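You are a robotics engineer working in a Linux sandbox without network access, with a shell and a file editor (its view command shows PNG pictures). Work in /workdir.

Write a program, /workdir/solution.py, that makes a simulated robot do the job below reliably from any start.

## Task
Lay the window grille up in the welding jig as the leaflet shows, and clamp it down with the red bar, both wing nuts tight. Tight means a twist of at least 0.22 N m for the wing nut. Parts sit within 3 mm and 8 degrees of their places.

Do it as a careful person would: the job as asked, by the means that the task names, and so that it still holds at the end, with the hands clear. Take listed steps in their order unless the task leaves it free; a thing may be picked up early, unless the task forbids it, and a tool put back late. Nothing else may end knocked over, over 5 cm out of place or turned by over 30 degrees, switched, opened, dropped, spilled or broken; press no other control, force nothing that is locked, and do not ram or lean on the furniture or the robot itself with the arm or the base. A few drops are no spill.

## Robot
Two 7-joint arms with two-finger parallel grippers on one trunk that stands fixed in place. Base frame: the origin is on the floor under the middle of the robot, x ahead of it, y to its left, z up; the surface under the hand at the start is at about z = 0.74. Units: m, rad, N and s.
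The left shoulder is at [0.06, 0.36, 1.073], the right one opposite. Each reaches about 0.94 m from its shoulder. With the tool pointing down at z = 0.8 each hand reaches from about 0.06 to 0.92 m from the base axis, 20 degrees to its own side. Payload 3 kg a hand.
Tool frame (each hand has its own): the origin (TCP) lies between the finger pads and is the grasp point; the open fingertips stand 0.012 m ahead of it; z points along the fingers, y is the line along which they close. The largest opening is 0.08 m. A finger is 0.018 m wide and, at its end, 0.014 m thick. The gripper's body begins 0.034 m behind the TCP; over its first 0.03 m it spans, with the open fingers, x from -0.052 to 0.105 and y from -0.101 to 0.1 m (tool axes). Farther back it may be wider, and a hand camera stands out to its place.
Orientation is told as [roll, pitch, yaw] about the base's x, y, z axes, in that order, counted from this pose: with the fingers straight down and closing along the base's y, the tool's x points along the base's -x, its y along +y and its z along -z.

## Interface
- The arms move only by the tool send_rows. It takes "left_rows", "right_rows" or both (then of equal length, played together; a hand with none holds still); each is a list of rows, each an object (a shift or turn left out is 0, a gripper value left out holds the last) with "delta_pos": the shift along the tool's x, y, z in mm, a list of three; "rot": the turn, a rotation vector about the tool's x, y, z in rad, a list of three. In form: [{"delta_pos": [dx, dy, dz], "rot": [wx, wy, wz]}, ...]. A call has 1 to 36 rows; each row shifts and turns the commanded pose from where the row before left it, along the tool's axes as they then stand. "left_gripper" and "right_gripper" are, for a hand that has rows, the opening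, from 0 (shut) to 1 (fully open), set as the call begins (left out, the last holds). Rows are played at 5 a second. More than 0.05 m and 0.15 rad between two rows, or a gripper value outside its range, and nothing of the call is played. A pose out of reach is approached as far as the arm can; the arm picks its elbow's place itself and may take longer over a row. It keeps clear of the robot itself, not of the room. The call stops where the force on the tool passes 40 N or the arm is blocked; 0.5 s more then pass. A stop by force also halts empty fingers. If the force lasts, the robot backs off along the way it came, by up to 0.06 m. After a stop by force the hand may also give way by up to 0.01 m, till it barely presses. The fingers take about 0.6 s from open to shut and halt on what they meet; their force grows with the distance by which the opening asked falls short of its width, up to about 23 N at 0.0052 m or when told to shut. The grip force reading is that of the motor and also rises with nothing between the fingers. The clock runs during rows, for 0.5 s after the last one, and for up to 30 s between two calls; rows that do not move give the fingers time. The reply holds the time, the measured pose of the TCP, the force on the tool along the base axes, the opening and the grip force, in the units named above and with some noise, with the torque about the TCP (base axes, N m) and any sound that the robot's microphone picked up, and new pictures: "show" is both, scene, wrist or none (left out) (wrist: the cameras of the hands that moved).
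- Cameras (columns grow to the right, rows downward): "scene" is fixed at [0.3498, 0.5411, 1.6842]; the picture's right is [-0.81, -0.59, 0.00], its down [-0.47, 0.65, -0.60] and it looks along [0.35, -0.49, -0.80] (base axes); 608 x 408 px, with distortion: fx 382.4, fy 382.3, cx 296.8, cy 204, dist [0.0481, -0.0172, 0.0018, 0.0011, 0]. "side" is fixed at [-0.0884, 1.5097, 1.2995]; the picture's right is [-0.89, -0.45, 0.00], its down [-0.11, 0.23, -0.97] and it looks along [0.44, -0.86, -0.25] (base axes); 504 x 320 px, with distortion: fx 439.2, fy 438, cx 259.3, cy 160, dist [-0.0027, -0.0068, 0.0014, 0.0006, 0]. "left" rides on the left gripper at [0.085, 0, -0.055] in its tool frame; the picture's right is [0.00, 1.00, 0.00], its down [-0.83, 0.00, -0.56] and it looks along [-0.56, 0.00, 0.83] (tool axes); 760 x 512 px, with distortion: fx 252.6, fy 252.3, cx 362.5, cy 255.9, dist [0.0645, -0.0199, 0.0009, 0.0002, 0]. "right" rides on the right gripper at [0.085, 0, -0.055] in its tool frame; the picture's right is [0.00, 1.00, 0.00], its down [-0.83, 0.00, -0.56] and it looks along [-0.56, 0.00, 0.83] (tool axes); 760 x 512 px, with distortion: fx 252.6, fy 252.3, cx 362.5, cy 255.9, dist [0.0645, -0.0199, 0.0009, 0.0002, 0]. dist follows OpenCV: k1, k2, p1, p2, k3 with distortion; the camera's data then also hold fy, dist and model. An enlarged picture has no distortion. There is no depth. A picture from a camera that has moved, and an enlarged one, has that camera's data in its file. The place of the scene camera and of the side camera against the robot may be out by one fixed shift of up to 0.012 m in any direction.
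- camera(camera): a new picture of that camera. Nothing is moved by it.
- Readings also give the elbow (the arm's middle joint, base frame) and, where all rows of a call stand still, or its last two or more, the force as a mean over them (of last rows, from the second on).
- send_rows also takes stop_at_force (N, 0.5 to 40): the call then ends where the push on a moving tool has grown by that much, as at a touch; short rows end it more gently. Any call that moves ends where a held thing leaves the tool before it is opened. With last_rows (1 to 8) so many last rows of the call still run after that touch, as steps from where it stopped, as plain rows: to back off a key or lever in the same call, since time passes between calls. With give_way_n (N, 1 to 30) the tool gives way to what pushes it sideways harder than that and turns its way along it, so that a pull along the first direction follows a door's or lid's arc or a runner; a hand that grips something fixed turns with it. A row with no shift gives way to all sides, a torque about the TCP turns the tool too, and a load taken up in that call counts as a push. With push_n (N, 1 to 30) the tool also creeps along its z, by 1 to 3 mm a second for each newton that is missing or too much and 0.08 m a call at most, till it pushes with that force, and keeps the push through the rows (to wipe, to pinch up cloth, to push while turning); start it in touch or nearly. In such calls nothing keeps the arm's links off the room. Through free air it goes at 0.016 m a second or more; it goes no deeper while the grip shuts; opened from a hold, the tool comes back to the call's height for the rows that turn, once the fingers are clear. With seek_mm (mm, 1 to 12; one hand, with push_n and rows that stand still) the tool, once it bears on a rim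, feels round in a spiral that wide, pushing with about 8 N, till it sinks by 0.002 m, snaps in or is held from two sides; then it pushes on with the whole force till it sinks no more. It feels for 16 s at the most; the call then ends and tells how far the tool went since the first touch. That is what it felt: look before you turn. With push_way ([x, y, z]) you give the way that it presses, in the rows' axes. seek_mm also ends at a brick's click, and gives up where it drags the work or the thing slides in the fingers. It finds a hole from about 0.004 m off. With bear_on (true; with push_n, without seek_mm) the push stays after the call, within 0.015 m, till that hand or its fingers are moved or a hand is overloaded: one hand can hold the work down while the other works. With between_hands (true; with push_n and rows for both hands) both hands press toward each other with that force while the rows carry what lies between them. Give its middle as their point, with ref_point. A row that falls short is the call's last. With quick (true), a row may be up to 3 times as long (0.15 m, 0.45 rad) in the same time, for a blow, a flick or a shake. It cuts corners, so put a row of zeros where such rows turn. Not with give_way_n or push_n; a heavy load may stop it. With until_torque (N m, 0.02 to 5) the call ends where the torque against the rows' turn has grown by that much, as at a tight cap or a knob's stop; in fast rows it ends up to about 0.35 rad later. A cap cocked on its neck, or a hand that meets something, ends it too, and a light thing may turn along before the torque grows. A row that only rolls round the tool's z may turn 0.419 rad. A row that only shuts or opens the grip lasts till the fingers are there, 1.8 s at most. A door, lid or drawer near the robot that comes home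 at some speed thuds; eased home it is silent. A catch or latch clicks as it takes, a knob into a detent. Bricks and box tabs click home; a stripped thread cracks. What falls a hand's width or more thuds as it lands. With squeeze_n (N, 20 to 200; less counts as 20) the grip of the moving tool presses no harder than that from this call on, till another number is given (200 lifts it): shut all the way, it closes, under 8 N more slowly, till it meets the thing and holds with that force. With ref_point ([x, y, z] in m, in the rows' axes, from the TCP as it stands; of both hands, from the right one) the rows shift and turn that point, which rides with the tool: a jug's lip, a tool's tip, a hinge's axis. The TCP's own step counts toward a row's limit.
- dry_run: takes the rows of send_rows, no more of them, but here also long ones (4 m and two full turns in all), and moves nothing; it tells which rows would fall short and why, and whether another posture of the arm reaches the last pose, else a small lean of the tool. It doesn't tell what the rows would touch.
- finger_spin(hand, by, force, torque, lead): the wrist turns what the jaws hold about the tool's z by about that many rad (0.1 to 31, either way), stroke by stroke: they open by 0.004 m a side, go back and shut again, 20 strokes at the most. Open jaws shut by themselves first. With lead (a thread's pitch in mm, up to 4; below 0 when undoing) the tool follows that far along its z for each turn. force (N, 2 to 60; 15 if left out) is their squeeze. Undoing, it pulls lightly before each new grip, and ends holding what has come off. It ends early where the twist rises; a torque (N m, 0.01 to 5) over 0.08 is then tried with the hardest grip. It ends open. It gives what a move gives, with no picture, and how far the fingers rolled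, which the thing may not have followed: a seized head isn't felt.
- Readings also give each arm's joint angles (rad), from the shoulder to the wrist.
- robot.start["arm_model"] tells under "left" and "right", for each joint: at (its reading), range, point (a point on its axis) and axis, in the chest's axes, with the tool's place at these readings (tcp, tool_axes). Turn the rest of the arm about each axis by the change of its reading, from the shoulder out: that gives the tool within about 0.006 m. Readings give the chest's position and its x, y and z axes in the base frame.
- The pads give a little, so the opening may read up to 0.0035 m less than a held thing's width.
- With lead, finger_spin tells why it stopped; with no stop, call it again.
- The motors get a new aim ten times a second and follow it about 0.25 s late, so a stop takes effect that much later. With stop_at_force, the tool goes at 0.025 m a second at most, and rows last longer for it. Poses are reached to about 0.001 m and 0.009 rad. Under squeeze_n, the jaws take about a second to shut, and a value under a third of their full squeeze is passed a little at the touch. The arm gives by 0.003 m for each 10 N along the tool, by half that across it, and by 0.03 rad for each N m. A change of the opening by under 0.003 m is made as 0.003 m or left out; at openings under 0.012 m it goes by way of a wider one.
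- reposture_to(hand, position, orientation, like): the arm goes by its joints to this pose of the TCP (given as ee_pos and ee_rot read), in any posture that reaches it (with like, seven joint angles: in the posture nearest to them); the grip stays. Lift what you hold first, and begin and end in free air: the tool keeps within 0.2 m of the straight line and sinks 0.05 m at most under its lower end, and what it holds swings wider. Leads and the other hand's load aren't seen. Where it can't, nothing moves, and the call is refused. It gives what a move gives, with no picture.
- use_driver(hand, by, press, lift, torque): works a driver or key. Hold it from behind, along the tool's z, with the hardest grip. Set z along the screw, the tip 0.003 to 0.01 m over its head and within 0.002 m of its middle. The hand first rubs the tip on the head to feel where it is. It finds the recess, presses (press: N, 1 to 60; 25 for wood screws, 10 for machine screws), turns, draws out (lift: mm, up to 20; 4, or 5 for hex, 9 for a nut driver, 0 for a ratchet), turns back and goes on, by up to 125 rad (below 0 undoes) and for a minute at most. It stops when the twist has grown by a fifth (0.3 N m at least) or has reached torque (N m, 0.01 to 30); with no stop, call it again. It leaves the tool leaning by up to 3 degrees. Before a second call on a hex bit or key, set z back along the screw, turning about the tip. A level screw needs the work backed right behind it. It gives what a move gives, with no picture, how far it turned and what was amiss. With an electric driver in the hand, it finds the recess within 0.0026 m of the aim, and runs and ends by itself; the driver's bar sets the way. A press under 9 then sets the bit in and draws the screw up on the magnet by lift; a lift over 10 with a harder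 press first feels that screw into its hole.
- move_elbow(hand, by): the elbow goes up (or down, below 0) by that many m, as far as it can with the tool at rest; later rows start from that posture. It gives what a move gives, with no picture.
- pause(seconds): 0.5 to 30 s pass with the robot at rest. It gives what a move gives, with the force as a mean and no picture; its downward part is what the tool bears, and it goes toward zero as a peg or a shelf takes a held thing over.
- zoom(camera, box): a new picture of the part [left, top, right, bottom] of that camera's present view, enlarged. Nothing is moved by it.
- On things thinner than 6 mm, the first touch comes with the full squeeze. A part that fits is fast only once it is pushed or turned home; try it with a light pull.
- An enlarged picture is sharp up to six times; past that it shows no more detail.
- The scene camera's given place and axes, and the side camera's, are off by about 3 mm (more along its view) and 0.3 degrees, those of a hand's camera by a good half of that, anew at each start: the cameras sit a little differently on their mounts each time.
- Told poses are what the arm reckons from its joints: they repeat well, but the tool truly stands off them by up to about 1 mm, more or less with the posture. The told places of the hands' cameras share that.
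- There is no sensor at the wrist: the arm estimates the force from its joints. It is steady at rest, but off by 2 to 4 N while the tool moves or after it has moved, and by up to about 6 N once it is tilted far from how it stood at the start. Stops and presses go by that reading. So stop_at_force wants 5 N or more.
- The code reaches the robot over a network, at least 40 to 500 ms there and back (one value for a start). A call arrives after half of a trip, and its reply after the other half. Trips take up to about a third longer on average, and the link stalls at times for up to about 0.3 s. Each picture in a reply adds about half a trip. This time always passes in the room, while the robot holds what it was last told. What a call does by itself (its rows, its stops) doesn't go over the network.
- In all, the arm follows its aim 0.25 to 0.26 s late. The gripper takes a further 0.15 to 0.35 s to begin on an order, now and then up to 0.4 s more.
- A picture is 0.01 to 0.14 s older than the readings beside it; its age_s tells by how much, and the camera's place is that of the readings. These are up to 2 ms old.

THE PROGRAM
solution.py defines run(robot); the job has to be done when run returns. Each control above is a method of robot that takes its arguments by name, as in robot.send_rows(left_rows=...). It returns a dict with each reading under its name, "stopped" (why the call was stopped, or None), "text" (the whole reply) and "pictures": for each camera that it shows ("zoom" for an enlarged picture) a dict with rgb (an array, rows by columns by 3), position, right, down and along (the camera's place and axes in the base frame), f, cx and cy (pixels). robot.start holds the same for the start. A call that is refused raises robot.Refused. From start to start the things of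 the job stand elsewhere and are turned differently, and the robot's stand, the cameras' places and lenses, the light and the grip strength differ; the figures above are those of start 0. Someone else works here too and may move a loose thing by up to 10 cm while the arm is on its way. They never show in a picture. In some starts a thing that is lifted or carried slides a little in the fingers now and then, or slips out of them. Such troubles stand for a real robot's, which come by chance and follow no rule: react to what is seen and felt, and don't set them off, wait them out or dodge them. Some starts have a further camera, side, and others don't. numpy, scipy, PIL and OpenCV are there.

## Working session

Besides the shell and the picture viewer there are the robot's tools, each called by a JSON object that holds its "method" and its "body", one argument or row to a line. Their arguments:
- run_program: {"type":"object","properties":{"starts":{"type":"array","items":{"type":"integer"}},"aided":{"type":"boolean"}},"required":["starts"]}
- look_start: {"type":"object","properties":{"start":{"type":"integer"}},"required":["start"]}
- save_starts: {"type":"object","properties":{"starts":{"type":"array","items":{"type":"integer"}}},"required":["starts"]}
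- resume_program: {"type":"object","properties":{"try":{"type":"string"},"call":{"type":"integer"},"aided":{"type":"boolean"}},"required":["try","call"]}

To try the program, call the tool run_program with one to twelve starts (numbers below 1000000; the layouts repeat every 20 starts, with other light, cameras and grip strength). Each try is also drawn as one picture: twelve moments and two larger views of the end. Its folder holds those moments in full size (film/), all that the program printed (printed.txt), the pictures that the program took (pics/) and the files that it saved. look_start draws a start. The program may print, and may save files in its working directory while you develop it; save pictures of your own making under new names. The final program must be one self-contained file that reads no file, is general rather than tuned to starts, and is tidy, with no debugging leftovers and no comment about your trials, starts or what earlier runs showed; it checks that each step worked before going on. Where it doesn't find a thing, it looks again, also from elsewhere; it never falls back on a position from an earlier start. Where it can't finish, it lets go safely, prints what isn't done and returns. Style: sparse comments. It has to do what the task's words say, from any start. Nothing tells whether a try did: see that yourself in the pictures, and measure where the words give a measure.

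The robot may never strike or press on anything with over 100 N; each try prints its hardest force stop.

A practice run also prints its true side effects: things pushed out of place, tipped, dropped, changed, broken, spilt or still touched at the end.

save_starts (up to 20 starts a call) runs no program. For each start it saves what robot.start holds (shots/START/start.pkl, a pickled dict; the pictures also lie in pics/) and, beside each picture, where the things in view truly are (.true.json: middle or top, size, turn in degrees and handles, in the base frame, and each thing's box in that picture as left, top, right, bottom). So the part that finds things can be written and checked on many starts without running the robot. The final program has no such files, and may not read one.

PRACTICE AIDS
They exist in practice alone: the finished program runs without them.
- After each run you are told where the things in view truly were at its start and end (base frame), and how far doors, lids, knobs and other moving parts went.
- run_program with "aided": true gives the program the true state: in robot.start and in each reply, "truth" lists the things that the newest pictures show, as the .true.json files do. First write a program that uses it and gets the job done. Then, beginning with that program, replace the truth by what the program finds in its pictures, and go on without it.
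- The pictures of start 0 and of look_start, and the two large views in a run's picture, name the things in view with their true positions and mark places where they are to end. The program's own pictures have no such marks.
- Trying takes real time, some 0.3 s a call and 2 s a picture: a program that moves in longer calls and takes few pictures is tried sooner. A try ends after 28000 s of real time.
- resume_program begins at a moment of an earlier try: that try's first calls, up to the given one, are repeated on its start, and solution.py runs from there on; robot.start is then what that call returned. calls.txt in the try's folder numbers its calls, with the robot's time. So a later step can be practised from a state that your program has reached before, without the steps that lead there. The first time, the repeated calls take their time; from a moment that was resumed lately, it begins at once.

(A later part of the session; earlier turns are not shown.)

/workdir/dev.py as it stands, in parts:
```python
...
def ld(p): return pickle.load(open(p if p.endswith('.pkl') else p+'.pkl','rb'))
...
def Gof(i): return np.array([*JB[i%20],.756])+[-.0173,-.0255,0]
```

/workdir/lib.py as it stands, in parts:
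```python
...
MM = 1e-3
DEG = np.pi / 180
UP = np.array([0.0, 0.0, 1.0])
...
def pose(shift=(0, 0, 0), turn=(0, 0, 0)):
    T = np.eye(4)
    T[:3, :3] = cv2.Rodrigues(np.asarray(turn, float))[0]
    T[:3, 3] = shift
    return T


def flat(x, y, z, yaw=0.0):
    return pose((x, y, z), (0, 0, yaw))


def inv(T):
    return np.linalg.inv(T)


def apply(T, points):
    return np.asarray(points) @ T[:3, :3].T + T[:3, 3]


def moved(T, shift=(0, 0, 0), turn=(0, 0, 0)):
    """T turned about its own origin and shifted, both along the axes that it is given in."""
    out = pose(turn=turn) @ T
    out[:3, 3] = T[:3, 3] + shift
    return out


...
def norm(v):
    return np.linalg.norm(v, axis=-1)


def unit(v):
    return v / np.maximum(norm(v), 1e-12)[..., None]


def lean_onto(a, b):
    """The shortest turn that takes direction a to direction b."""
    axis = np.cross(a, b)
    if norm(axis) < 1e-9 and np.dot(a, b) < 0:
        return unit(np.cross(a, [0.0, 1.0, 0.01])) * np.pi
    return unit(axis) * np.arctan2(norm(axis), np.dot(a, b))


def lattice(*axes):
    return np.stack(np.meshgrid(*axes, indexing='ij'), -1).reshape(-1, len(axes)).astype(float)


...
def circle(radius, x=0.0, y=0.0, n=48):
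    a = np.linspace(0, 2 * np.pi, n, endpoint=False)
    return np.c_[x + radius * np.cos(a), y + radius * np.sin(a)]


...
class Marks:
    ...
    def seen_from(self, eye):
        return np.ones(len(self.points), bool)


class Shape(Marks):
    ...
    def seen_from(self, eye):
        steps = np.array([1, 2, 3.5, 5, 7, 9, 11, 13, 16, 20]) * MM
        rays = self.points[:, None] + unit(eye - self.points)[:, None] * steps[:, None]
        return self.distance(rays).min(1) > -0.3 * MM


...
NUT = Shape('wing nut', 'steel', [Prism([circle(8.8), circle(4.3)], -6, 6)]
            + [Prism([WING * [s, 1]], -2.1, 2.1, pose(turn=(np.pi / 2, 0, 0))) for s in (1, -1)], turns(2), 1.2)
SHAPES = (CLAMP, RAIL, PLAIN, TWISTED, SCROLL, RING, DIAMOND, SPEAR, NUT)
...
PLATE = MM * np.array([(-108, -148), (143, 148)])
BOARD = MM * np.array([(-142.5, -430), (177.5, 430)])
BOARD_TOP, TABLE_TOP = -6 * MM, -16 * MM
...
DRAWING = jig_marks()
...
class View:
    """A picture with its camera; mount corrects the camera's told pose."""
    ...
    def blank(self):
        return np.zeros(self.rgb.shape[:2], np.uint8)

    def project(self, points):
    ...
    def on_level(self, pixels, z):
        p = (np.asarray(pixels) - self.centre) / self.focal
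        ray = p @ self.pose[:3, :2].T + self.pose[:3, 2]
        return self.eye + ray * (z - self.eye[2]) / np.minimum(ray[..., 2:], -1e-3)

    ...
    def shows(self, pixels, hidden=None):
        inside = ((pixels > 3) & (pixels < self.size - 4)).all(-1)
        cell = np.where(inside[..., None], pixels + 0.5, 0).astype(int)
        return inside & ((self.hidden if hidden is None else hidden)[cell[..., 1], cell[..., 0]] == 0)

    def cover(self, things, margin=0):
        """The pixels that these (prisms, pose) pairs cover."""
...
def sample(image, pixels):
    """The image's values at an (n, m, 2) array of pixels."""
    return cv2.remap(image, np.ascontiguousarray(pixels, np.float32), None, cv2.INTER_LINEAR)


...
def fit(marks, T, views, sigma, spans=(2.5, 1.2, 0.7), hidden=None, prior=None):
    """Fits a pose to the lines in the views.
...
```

View /workdir/v/a.png

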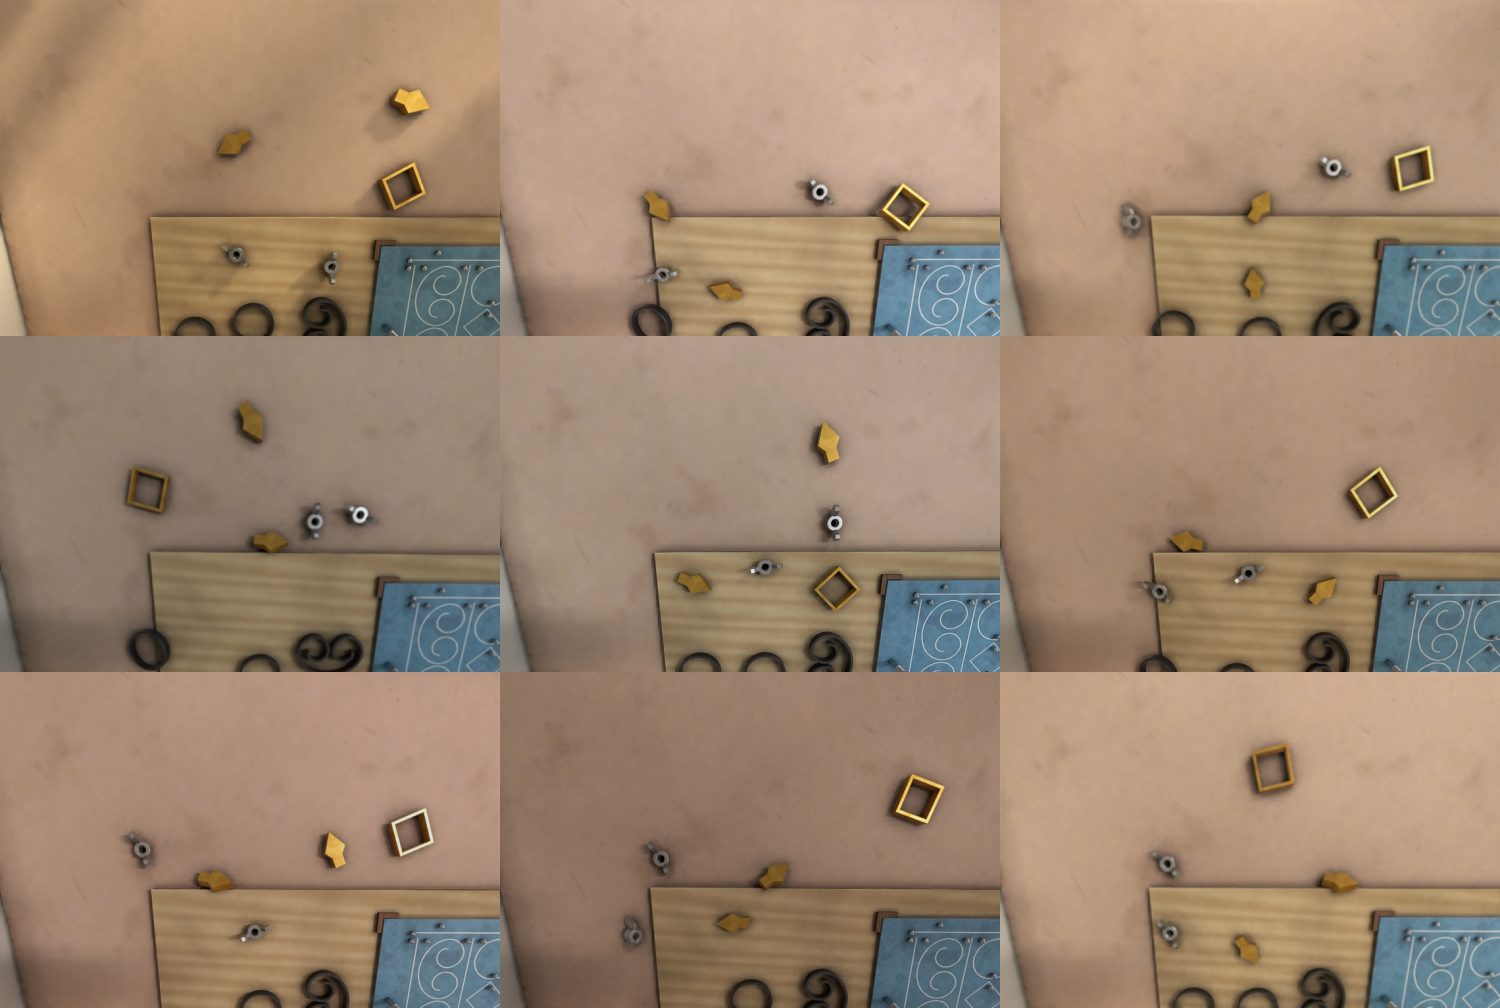

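```bash
cd /workdir && cat > src/25_detect.py <<'EOF'


# ---------------------------------------------------------------- finding things

@dataclass(eq=False)
class Part:
    shape: Shape
    pose: np.ndarray
    score: float = 1.0

    @property
    def at(self):
        return self.pose[:3, 3]

    def distance(self, points):
        return self.shape.distance(apply(inv(self.pose), points))


def outside(box, q):
    """How far the points lie outside a rectangle of the jig's frame."""
    return np.maximum(box[0] - q[..., :2], q[..., :2] - box[1]).max(-1)


def ground(q):
    return np.where(outside(PLATE, q) < 0, 0, np.where(outside(BOARD, q) < 0, BOARD_TOP, TABLE_TOP))


def set_down(shape, T, jig):
    q = apply(inv(jig) @ T, shape.points)
    return moved(T, UP * (ground(q) - q[:, 2]).max())


def tilt_of(T):
    return np.arccos(np.clip(T[2, 2], -1, 1))


def levelled(T):
    return moved(T, turn=lean_onto(T[:3, 2], UP))


def face_up(shape, T):
    return max((T @ S for S in shape.symmetries), key=lambda U: round(U[2, 2], 6))


def ramp(values, low, high):
    return np.clip((values - low) / (high - low), 0, 1)


def is_blue(log):
    return (log[..., 2] - log[..., 0] > 0.15) & (log[..., 1] - log[..., 0] > 0.1) & (log[..., 2] - log[..., 1] > -0.02)


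def is_green(log):
    return (log[..., 1] - log[..., 0] > 0.2) & (log[..., 1] - log[..., 2] > 0.06)


def colour_maps(view):
    """For each colour of part, how much each pixel looks like it."""
    small = cv2.resize(view.rgb, None, fx=1 / 6, fy=1 / 6, interpolation=cv2.INTER_AREA).astype(np.uint8)
    around = np.log(cv2.resize(cv2.medianBlur(small, 31), tuple(view.size)).astype(np.float32) + 20)
    red, yellow = view.log[..., 0] - view.log[..., 1], view.log[..., 1] - view.log[..., 2]
    warm_around = around[..., 0] - around[..., 2]
    bright = view.log.max(2) - around.max(2)
    plain = ramp(red, -0.2, -0.1) * ramp(red, 0.4, 0.28) * ramp(yellow, 0.55, 0.42)
    greyer = np.where(warm_around > 0, ramp(warm_around - red - yellow, 0.06, 0.2), ramp(red + yellow, 0.3, 0.2))
    maps = {'iron': plain * ramp(bright, -0.25, -0.55),
            'steel': plain * greyer * ramp(bright, -0.95, -0.7),
            'brass': np.maximum(ramp(yellow, 0.38, 0.52), ramp(bright, 0.3, 0.5) * ramp(yellow, 0.03, 0.1)),
            'red': ramp(red, 0.3, 0.45) * ramp(red - yellow, 0.15, 0.3)}
    return {colour: (m * (view.hidden == 0)).astype(np.float32) for colour, m in maps.items()}


def edge_maps(view, size=3):
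    """For eight directions, whether an edge runs across it near each pixel."""
    maps = []
    for angle in np.arange(8) * np.pi / 8:
        c, s = np.float32(np.cos(angle)), np.float32(np.sin(angle))
        edge = norm(view.slope[0] * c + view.slope[1] * s) - norm(view.slope[1] * c - view.slope[0] * s)
        maps.append(cv2.GaussianBlur(cv2.dilate(ramp(edge, 0.01, 0.06), np.ones((size, size))), (0, 0), size / 3))
    return np.array(maps)


def edge_pixels(shape, T, view, chosen):
    """Where these marks fall in the picture, and the direction across each; T may be a stack of poses."""
    a, b = (view.project(p @ np.swapaxes(T[..., :3, :3], -1, -2) + T[..., None, :3, 3])
            for p in (shape.points[chosen], shape.points[chosen] + shape.tangents[chosen] * MM))
    return a, np.round(np.arctan2((b - a)[..., 1], (b - a)[..., 0]) / (np.pi / 8) + 4).astype(int) % 8


def few_marks(shape, T, view, count):
    seen = np.flatnonzero(shape.seen_from(apply(inv(T), view.eye)))
    return seen[np.linspace(0, len(seen) - 1, count).astype(int)]


def toppled(shape):
    """The turns in which the part can rest other than on its face."""
    hull = ConvexHull(shape.corners)
    heights = -(hull.equations[:, :3] @ shape.body.mean(0) + hull.equations[:, 3])
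    downs = [-UP]
    for i in np.argsort(heights):
        down = hull.equations[i, :3]
        foot = shape.body.mean(0) + down * heights[i]
        if (hull.equations @ np.r_[foot, 1]).max() < 0.1 * MM and all(
                other @ S[:3, :3] @ down < 0.94 for other in downs for S in shape.symmetries):
            downs.append(down)
    return [pose(turn=lean_onto(down, -UP)) for down in downs[1:]]


def leans(shape, spot, jig):
    """The ways in which a part at this spot may lean."""
    q = apply(inv(jig), spot)
    ways = [s * np.eye(3)[i] for i in (0, 1) for s, edge in zip((-1, 1), BOARD[:, i])
            if -12 * MM < s * (q[i] - edge) and outside(BOARD, q) < shape.radius + 5 * MM]
    if len(ways) == 2:
        ways.append(unit(ways[0] + ways[1]))
    angles = (15, 28, 40) if shape.radius < 0.028 else (15,) if shape.radius < 0.06 else ()
    return [np.eye(4)] + [pose(turn=np.cross(UP, jig[:3, :3] @ way) * a * DEG) for way in ways for a in angles]


def match(shape, view, colour, edges, box, jig, rests):
    """The poses in which the shape best matches the picture, its middle within the box of pixels."""
    x, y, w, h = box
    middle = np.array([x + w // 2, y + h // 2])
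    spot = view.on_level(middle, jig[2, 3])
    pad = int(2 * shape.radius * view.scale(spot)) + 20
    layers = np.pad(np.concatenate([edges, colour[None]]), ((0, 0), (pad, pad), (pad, pad)))
    period = 2 * np.pi / sum(S[2, 2] > 0.99 for S in shape.symmetries)
    best, which, tried = np.zeros((h, w), np.float32), np.zeros((h, w), int), []
    for rest in rests:
        upright = rest[2, 2] > 0.99
        for lean, yaw in itertools.product(leans(shape, spot, jig) if upright else [np.eye(4)],
                                           np.arange(0, period if upright else 2 * np.pi, 2.2 * MM / shape.radius)):
            T = pose(spot) @ lean @ flat(0, 0, 0, yaw) @ rest
            T = set_down(shape, T, jig)
            T[:3, 3] = view.on_level(middle, T[2, 3])
            pixels, layer = edge_pixels(shape, T, view, few_marks(shape, T, view, 60))
            pixels = np.vstack([pixels, view.project(apply(T, shape.sparse[:40]))]) - middle
            total = np.zeros((h, w), np.float32)
            for (u, v), k in zip(np.clip(np.round(pixels), -pad, pad).astype(int) + [x + pad, y + pad],
                                 np.r_[layer, [8] * 40]):
                total += layers[k, v:v + h, u:u + w]
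            which[total > best] = len(tried)
            np.maximum(best, total, out=best)
            tried.append(T)
    poses = []
    while len(poses) < 4 and best.max() > 45:
        v, u = np.unravel_index(best.argmax(), best.shape)
        T = tried[which[v, u]].copy()
        T[:3, 3] = view.on_level((x + u, y + v), T[2, 3])
        poses.append(T)
        cv2.circle(best, (int(u), int(v)), int(min(0.2 * shape.radius, 0.01) * view.scale(spot)), 0, -1)
    return poses


def fit_resting(shape, T, views, jig, spans=(2.5, 1.2, 0.7), hidden=None):
    """Fits a part that lies somewhere; it is taken to lie flat unless it leans visibly."""
    free = fit(shape, T, views, (5, 5, 2, 6, 6, 10), spans, hidden)
    level = set_down(shape, levelled(free.pose), jig)
    level[:3, 3] = views[-1].on_level(views[-1].project(free.pose[:3, 3]), level[2, 3])
    level = fit(shape, level, views, (5, 5, 0.4, 0.02, 0.02, 10), spans, hidden)
    q = apply(inv(jig), level.pose[:3, 3])
    borne = q[2] + shape.low[2] < ground(q + lattice(*[(-3 * MM, 3 * MM)] * 3)).max() + 3 * MM
    return level if level.score > free.score - (0.06 if borne else -0.03) else free


def find_parts(view, jig, known=(), placed=()):
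    """The loose parts in a view from above. Known ones are looked for where they were first."""
    view.hidden = view.hidden | view.cover([(p.shape.prisms, p.pose) for p in placed], 1)
    colours, edges, parts = colour_maps(view), edge_maps(view), []

    def judged(shape, T):
        result = fit_resting(shape, T, [view], jig)
        pixels = view.project(apply(result.pose, shape.sparse))
        shown = view.shows(pixels)
        if shown.mean() < 0.85:
            return Part(shape, T, 0.0)
        tint = sample(colours[shape.colour], pixels[None, shown]).mean()
        enough = {'iron': 0.85, 'red': 0.8, 'brass': 0.6, 'steel': 0.35}[shape.colour]
        return Part(shape, face_up(shape, result.pose), result.score * min(tint / enough, 1) ** 2)

    def accept(candidates):
        for part in sorted(candidates, key=lambda p: -p.score * p.shape.radius ** 0.4):
            own = apply(part.pose, part.shape.sparse)
            if part.score > 0.55 and all((p.distance(own) < MM).mean() < 0.1 for p in parts):
                parts.append(part)

    accept([judged(p.shape, p.pose) for p in known if view.shows(view.project(p.at))])
    for upright in (True, False):
        for colour in ('red', 'iron', 'brass', 'steel'):
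            spare = (colours[colour] > 0.5) & (view.cover([(p.shape.prisms, p.pose) for p in parts], 5) == 0)
            spare = cv2.morphologyEx(spare.astype(np.uint8), cv2.MORPH_OPEN, np.ones((2, 2)))
            spare = cv2.morphologyEx(spare, cv2.MORPH_CLOSE, np.ones((7, 7)))
            for x, y, w, h, area in cv2.connectedComponentsWithStats(spare)[2][1:]:
                spot = view.on_level((x + w / 2, y + h / 2), jig[2, 3])
                scale = view.scale(spot)
                extent = np.hypot(w, h) / scale
                if not 100 * MM ** 2 < area / scale ** 2 < 0.03 or outside(BOARD, apply(inv(jig), spot)) > 0.3:
                    continue
                grow = int(6 * MM * scale)
                box = (max(x - grow, 0), max(y - grow, 0))
                box += (min(x + w + grow, view.size[0]) - box[0], min(y + h + grow, view.size[1]) - box[1])
                accept([judged(shape, T) for shape in SHAPES
                        if shape.colour == colour and extent > shape.radius * (0.7 if shape is NUT else 1.3)
                        and (upright or (shape.radius < 0.06 and extent < 4 * shape.radius))
                        for T in match(shape, view, colours[colour], edges, box, jig,
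                                       [np.eye(4)] if upright else toppled(shape))])
    return parts


def track(shape, T, view, offsets, hidden):
    """Of the poses offset @ T, the one whose edges match the picture best."""
    edges = edge_maps(view, 2 * int(0.6 * MM * view.scale(T[:3, 3])) + 1)
    edges[:, hidden > 0] = 0.25
    poses = offsets @ T
    pixels, layer = edge_pixels(shape, poses, view, few_marks(shape, T, view, 160))
    inside = view.shows(pixels, view.blank())
    cell = np.where(inside[..., None], pixels + 0.5, 0).astype(int)
    scores = np.where(inside, edges[layer, cell[..., 1], cell[..., 0]], 0.25).mean(1)
    return poses[(scores - 0.5 * norm(poses[:, :3, 3] - T[:3, 3])).argmax()]


def plate_in(views, z, cell):
    """The blue plate as these views show it at height z: its middle, the yaw of its short side and its sides."""
    xs, ys = np.arange(0.25, 1.1, cell), np.arange(-0.7, 0.7, cell)
    grid = lattice(xs, ys, [z]).reshape(len(xs), len(ys), 3)
    blue = 0
    for view in views:
        pixels = view.project(grid)
        blue = blue + (is_blue(sample(view.log, pixels)) & view.shows(pixels)).astype(np.uint8)
    blue = cv2.morphologyEx((blue >= min(len(views), 2)).astype(np.uint8), cv2.MORPH_CLOSE, np.ones((5, 5)))
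    blue = cv2.morphologyEx(blue, cv2.MORPH_OPEN, np.ones((5, 5)))
    outlines = cv2.findContours(np.ascontiguousarray(blue.T), cv2.RETR_EXTERNAL, cv2.CHAIN_APPROX_SIMPLE)[0]
    if not outlines:
        return None
    middle, sides, angle = cv2.minAreaRect(max(outlines, key=cv2.contourArea))
    yaw = (angle + (90 if sides[0] > sides[1] else 0)) * DEG
    return np.r_[np.array(middle) * cell + [xs[0], ys[0]], z], yaw, np.sort(sides) * cell


def fit_jig(view, middle, yaw, sides):
    depth = np.sqrt(np.prod(PLATE[1] - PLATE[0]) / max(np.prod(sides), 1e-4))
    guesses = [flat(*(view.eye + (middle - view.eye) * k), yaw + turn) @ pose(-np.r_[PLATE.mean(0), 0])
               for turn in (0, np.pi) for k in (1, depth)]
    return max((fit(DRAWING, T, [view], (10, 10, 10, 0.01, 0.01, 3), (5, 2.5, 1.2, 0.7)) for T in guesses),
               key=lambda result: result.score)
EOF
cat src/*.py > lib.py; cat > test_detect.py <<'EOF'
from dev import *
from lib import *
import glob,sys
np.set_printoptions(precision=1,suppress=True,linewidth=200)
for f in sorted(glob.glob('runs/006_*/data.pkl')):
    d=ld(f); G=d['G']; t0=time.time(); s=f[14:16]; hit=set(); 
    for h,ks in (('l',['l1']),('r',['r1','r2'])):
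        v=View(d[h+'0']); v.hidden=d[h+'0']['hidden']; j=fit_jig(v,*plate_in([v],.756,MM)); jig=j.pose; s+=f' J{j.score:.2f}'
        for k in ks:
            v=View(d[k]); v.hidden=d[k]['hidden']
            for p in find_parts(v,jig):
                c=[(norm(p.at-jig[:3,3]-t['centre']+G),i) for i,t in enumerate(d['T']) if p.shape.name in t['name']]
                if p.shape is NUT: s+=f' nut{p.score:.2f}/t{tilt_of(p.pose)/DEG:.0f}'+str((apply(inv(jig),p.at)*1000).round().astype(int)); continue
                e,i=min(c); dt=abs(tilt_of(p.pose)/DEG-d['T'][i]['tilt'])
                if e<.004: hit.add(i)
                if e>.0025 or dt>4 or p.score<.75: s+=f' [{p.shape.name} s{p.score:.2f} e{e*1000:.1f} dt{dt:.0f}]'
    print(s,'MISSED',[t['name'] for i,t in enumerate(d['T']) if i not in hit],f'{time.time()-t0:.0f}s',flush=True)
for i in range(20):
    m,yaw,sd=plate_in([View(p) for p in ld(f'shots/{i}/start')['pictures'].values()],.756,4*MM); print(((m-Gof(i))[:2]*1000).round(),end='')
EOF
OMP_NUM_THREADS=1 python3 test_detect.py
```

```text
42 J1.00 [clamp bar s0.95 e1.3 dt9] [long rail s0.92 e3.8 dt0] [long rail s0.98 e3.0 dt0] [plain bar s0.77 e12.4 dt8] [plain bar s0.92 e2.7 dt0] [spear tip s0.59 e477.5 dt0] [twisted bar s0.85 e3.7 dt0] [twisted bar s0.57 e226.1 dt0] nut0.62/t0[226 -72 -10] [spear tip s0.79 e502.2 dt83] nut0.59/t180[  6 334  10] J1.00 [spear tip s0.99 e0.9 dt7] nut0.72/t0[ -99 -325    0] nut0.73/t0[ -83 -208    0] [twisted bar s0.63 e321.1 dt0] nut0.60/t0[ 244 -146  -10] [spear tip s0.70 e468.3 dt86] [spear tip s1.00 e495.2 dt81] nut0.57/t88[ 209 -163   -7] nut0.60/t118[242 -99  -5] nut0.66/t51[255  -4  -6] MISSED ['plain bar', 'twisted bar', 'iron scroll'] 39s
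43 J0.99 [clamp bar s0.97 e1.4 dt9] [plain bar s0.85 e0.7 dt7] nut0.58/t0[228 115 -10] [spear tip s0.68 e411.0 dt83] nut0.59/t48[193 -20  -5] J1.00 [spear tip s0.90 e0.9 dt4] nut0.68/t0[-171 -229  -10] nut0.70/t0[ -74 -418    0] [ring s0.61 e1.3 dt1] [scroll s0.63 e2.8 dt0] [scroll s0.64 e3.3 dt1] nut0.73/t0[ -73 -419    0] nut0.60/t2[255 -48 -10] nut0.57/t0[224 -70 -10] nut0.55/t0[ 213 -190  -10] [spear tip s0.58 e326.1 dt82] MISSED ['twisted bar'] 30s
44 J1.00 [clamp bar s0.99 e1.2 dt10] [plain bar s0.68 e0.7 dt0] [twisted bar s0.55 e224.2 dt3] [twisted bar s0.70 e262.5 dt0] nut0.70/t0[213 142 -10] [spear tip s0.83 e404.3 dt82] nut0.61/t91[210 -75  -7] J0.99 [spear tip s0.87 e1.5 dt4] [spear tip s0.88 e1.1 dt5] nut0.62/t0[-198 -215  -10] nut0.56/t127[-137 -452   -5] [ring s0.72 e0.7 dt0] nut0.57/t0[243 -26 -10] [spear tip s0.73 e313.9 dt89] MISSED ['twisted bar', 'iron scroll', 'iron scroll', 'iron ring'] 38s
46 J1.00 [clamp bar s0.95 e1.1 dt10] [long rail s0.96 e4.7 dt4] [plain bar s0.75 e1.5 dt4] [twisted bar s0.57 e285.8 dt0] [twisted bar s0.63 e226.4 dt0] J0.99 [ring s0.57 e2.7 dt2] [spear tip s0.87 e5.4 dt28] nut0.62/t0[-177 -237  -10] nut0.68/t0[-185 -185  -10] nut0.63/t122[ -11 -175    5] [ring s0.72 e1.0 dt0] [twisted bar s0.60 e301.9 dt0] nut0.56/t0[225 -30 -10] MISSED ['long rail', 'twisted bar', 'iron scroll', 'brass spear tip'] 31s
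47 J1.00 [plain bar s0.87 e0.7 dt7] [twisted bar s0.61 e274.8 dt0] [twisted bar s0.58 e217.9 dt0] nut0.75/t50[209 -78  -5] J1.00 nut0.79/t0[-175 -216  -10] nut0.70/t0[-125 -297    0] [scroll s0.68 e2.1 dt0] [twisted bar s0.61 e322.3 dt0] nut0.62/t0[247 -26 -10] MISSED ['twisted bar', 'iron scroll', 'iron scroll', 'clamp bar'] 35s
48 J1.00 [clamp bar s0.98 e1.5 dt10] [long rail s1.00 e1.7 dt5] [plain bar s0.78 e10.5 dt8] [twisted bar s0.63 e265.4 dt0] nut0.60/t0[224 -69 -10] nut0.68/t0[219 163 -10] J1.00 nut0.65/t0[-117 -315    0] nut0.76/t0[ -95 -422    0] [ring s0.56 e2.9 dt18] [scroll s0.60 e2.5 dt0] [scroll s0.68 e2.9 dt0] [twisted bar s0.60 e325.2 dt0] nut0.56/t0[248 -84 -10] [spear tip s0.73 e23.9 dt88] nut0.61/t178[ 243 -132    0] MISSED ['plain bar', 'twisted bar', 'iron scroll', 'iron scroll'] 30s
49 J0.99 [clamp bar s0.97 e0.8 dt10] [long rail s0.93 e3.2 dt0] [long rail s0.95 e2.5 dt16] [plain bar s0.77 e0.8 dt9] [plain bar s0.63 e1.2 dt0] [spear tip s0.60 e409.0 dt48] [twisted bar s0.60 e146.6 dt0] nut0.58/t0[219 -80 -10] nut0.62/t0[216 146 -10] nut0.57/t0[216  54 -10] nut0.62/t94[209 -93  -7] J0.99 [spear tip s0.75 e0.8 dt0] nut0.63/t9[-187 -437  -10] nut0.77/t0[ -92 -305    0] [twisted bar s0.57 e338.7 dt0] nut0.61/t0[ 252 -145  -10] nut0.60/t51[ 17 -89  10] nut0.56/t123[249  11  -5] nut0.63/t48[ 241 -116   -6] MISSED ['twisted bar', 'iron scroll', 'iron ring', 'brass diamond'] 36s
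53 J1.00 [clamp bar s0.98 e1.7 dt10] [long rail s0.62 e1.3 dt0] [long rail s0.98 e1.6 dt5] [plain bar s0.76 e1.2 dt9] [twisted bar s0.61 e272.1 dt0] nut0.64/t0[218 151 -10] [spear tip s0.65 e714.2 dt59] nut0.77/t91[209 130  -7] J1.00 nut0.57/t0[-175 -416  -10] nut0.56/t0[-85 -36   6] nut0.79/t127[ -82 -455   -6] [ring s0.59 e3.1 dt18] [scroll s0.57 e3.9 dt0] [scroll s0.68 e1.9 dt0] nut0.55/t0[ -81 -452  -10] [twisted bar s0.65 e326.1 dt0] nut0.65/t0[250   1 -10] MISSED ['twisted bar', 'iron scroll'] 35s
56 J1.00 [clamp bar s0.91 e8.0 dt10] [plain bar s0.66 e0.7 dt0] [spear tip s0.55 e391.5 dt0] [twisted bar s0.60 e219.8 dt0] nut0.64/t0[220 -81 -10] [spear tip s0.59 e338.4 dt82] [spear tip s0.81 e410.9 dt43] nut0.57/t48[210 -64  -5] J0.99 nut0.59/t0[-170 -404  -10] nut0.66/t0[ -88 -404    0] [spear tip s0.97 e0.5 dt7] [twisted bar s0.64 e316.8 dt3] nut0.55/t0[253 -26 -10] [spear tip s0.70 e362.2 dt85] MISSED ['twisted bar', 'iron scroll', 'iron scroll', 'iron ring', 'clamp bar'] 32s
57 J1.00 [clamp bar s0.99 e2.1 dt10] [plain bar s0.82 e0.7 dt9] [twisted bar s0.63 e263.9 dt0] nut0.61/t0[214 -63 -10] [twisted bar s0.56 e212.5 dt0] [spear tip s0.77 e439.2 dt81] J1.00 nut0.70/t0[-184 -355  -10] nut0.77/t0[ -87 -373    0] [scroll s0.56 e6.1 dt9] [scroll s0.60 e3.2 dt0] [twisted bar s0.71 e334.3 dt0] [spear tip s0.68 e330.4 dt89] MISSED ['twisted bar', 'iron scroll'] 25s
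[10.  6.][10.  5.][18. -0.][12.  4.][16.  2.][14.  4.][14.  4.][14.  6.][18.  4.][14.  1.][18.  4.][16.  3.][14.  4.][16.  4.][14.  6.][16.  4.][12.  4.][14.  4.][14.  6.][18.  4.]
```

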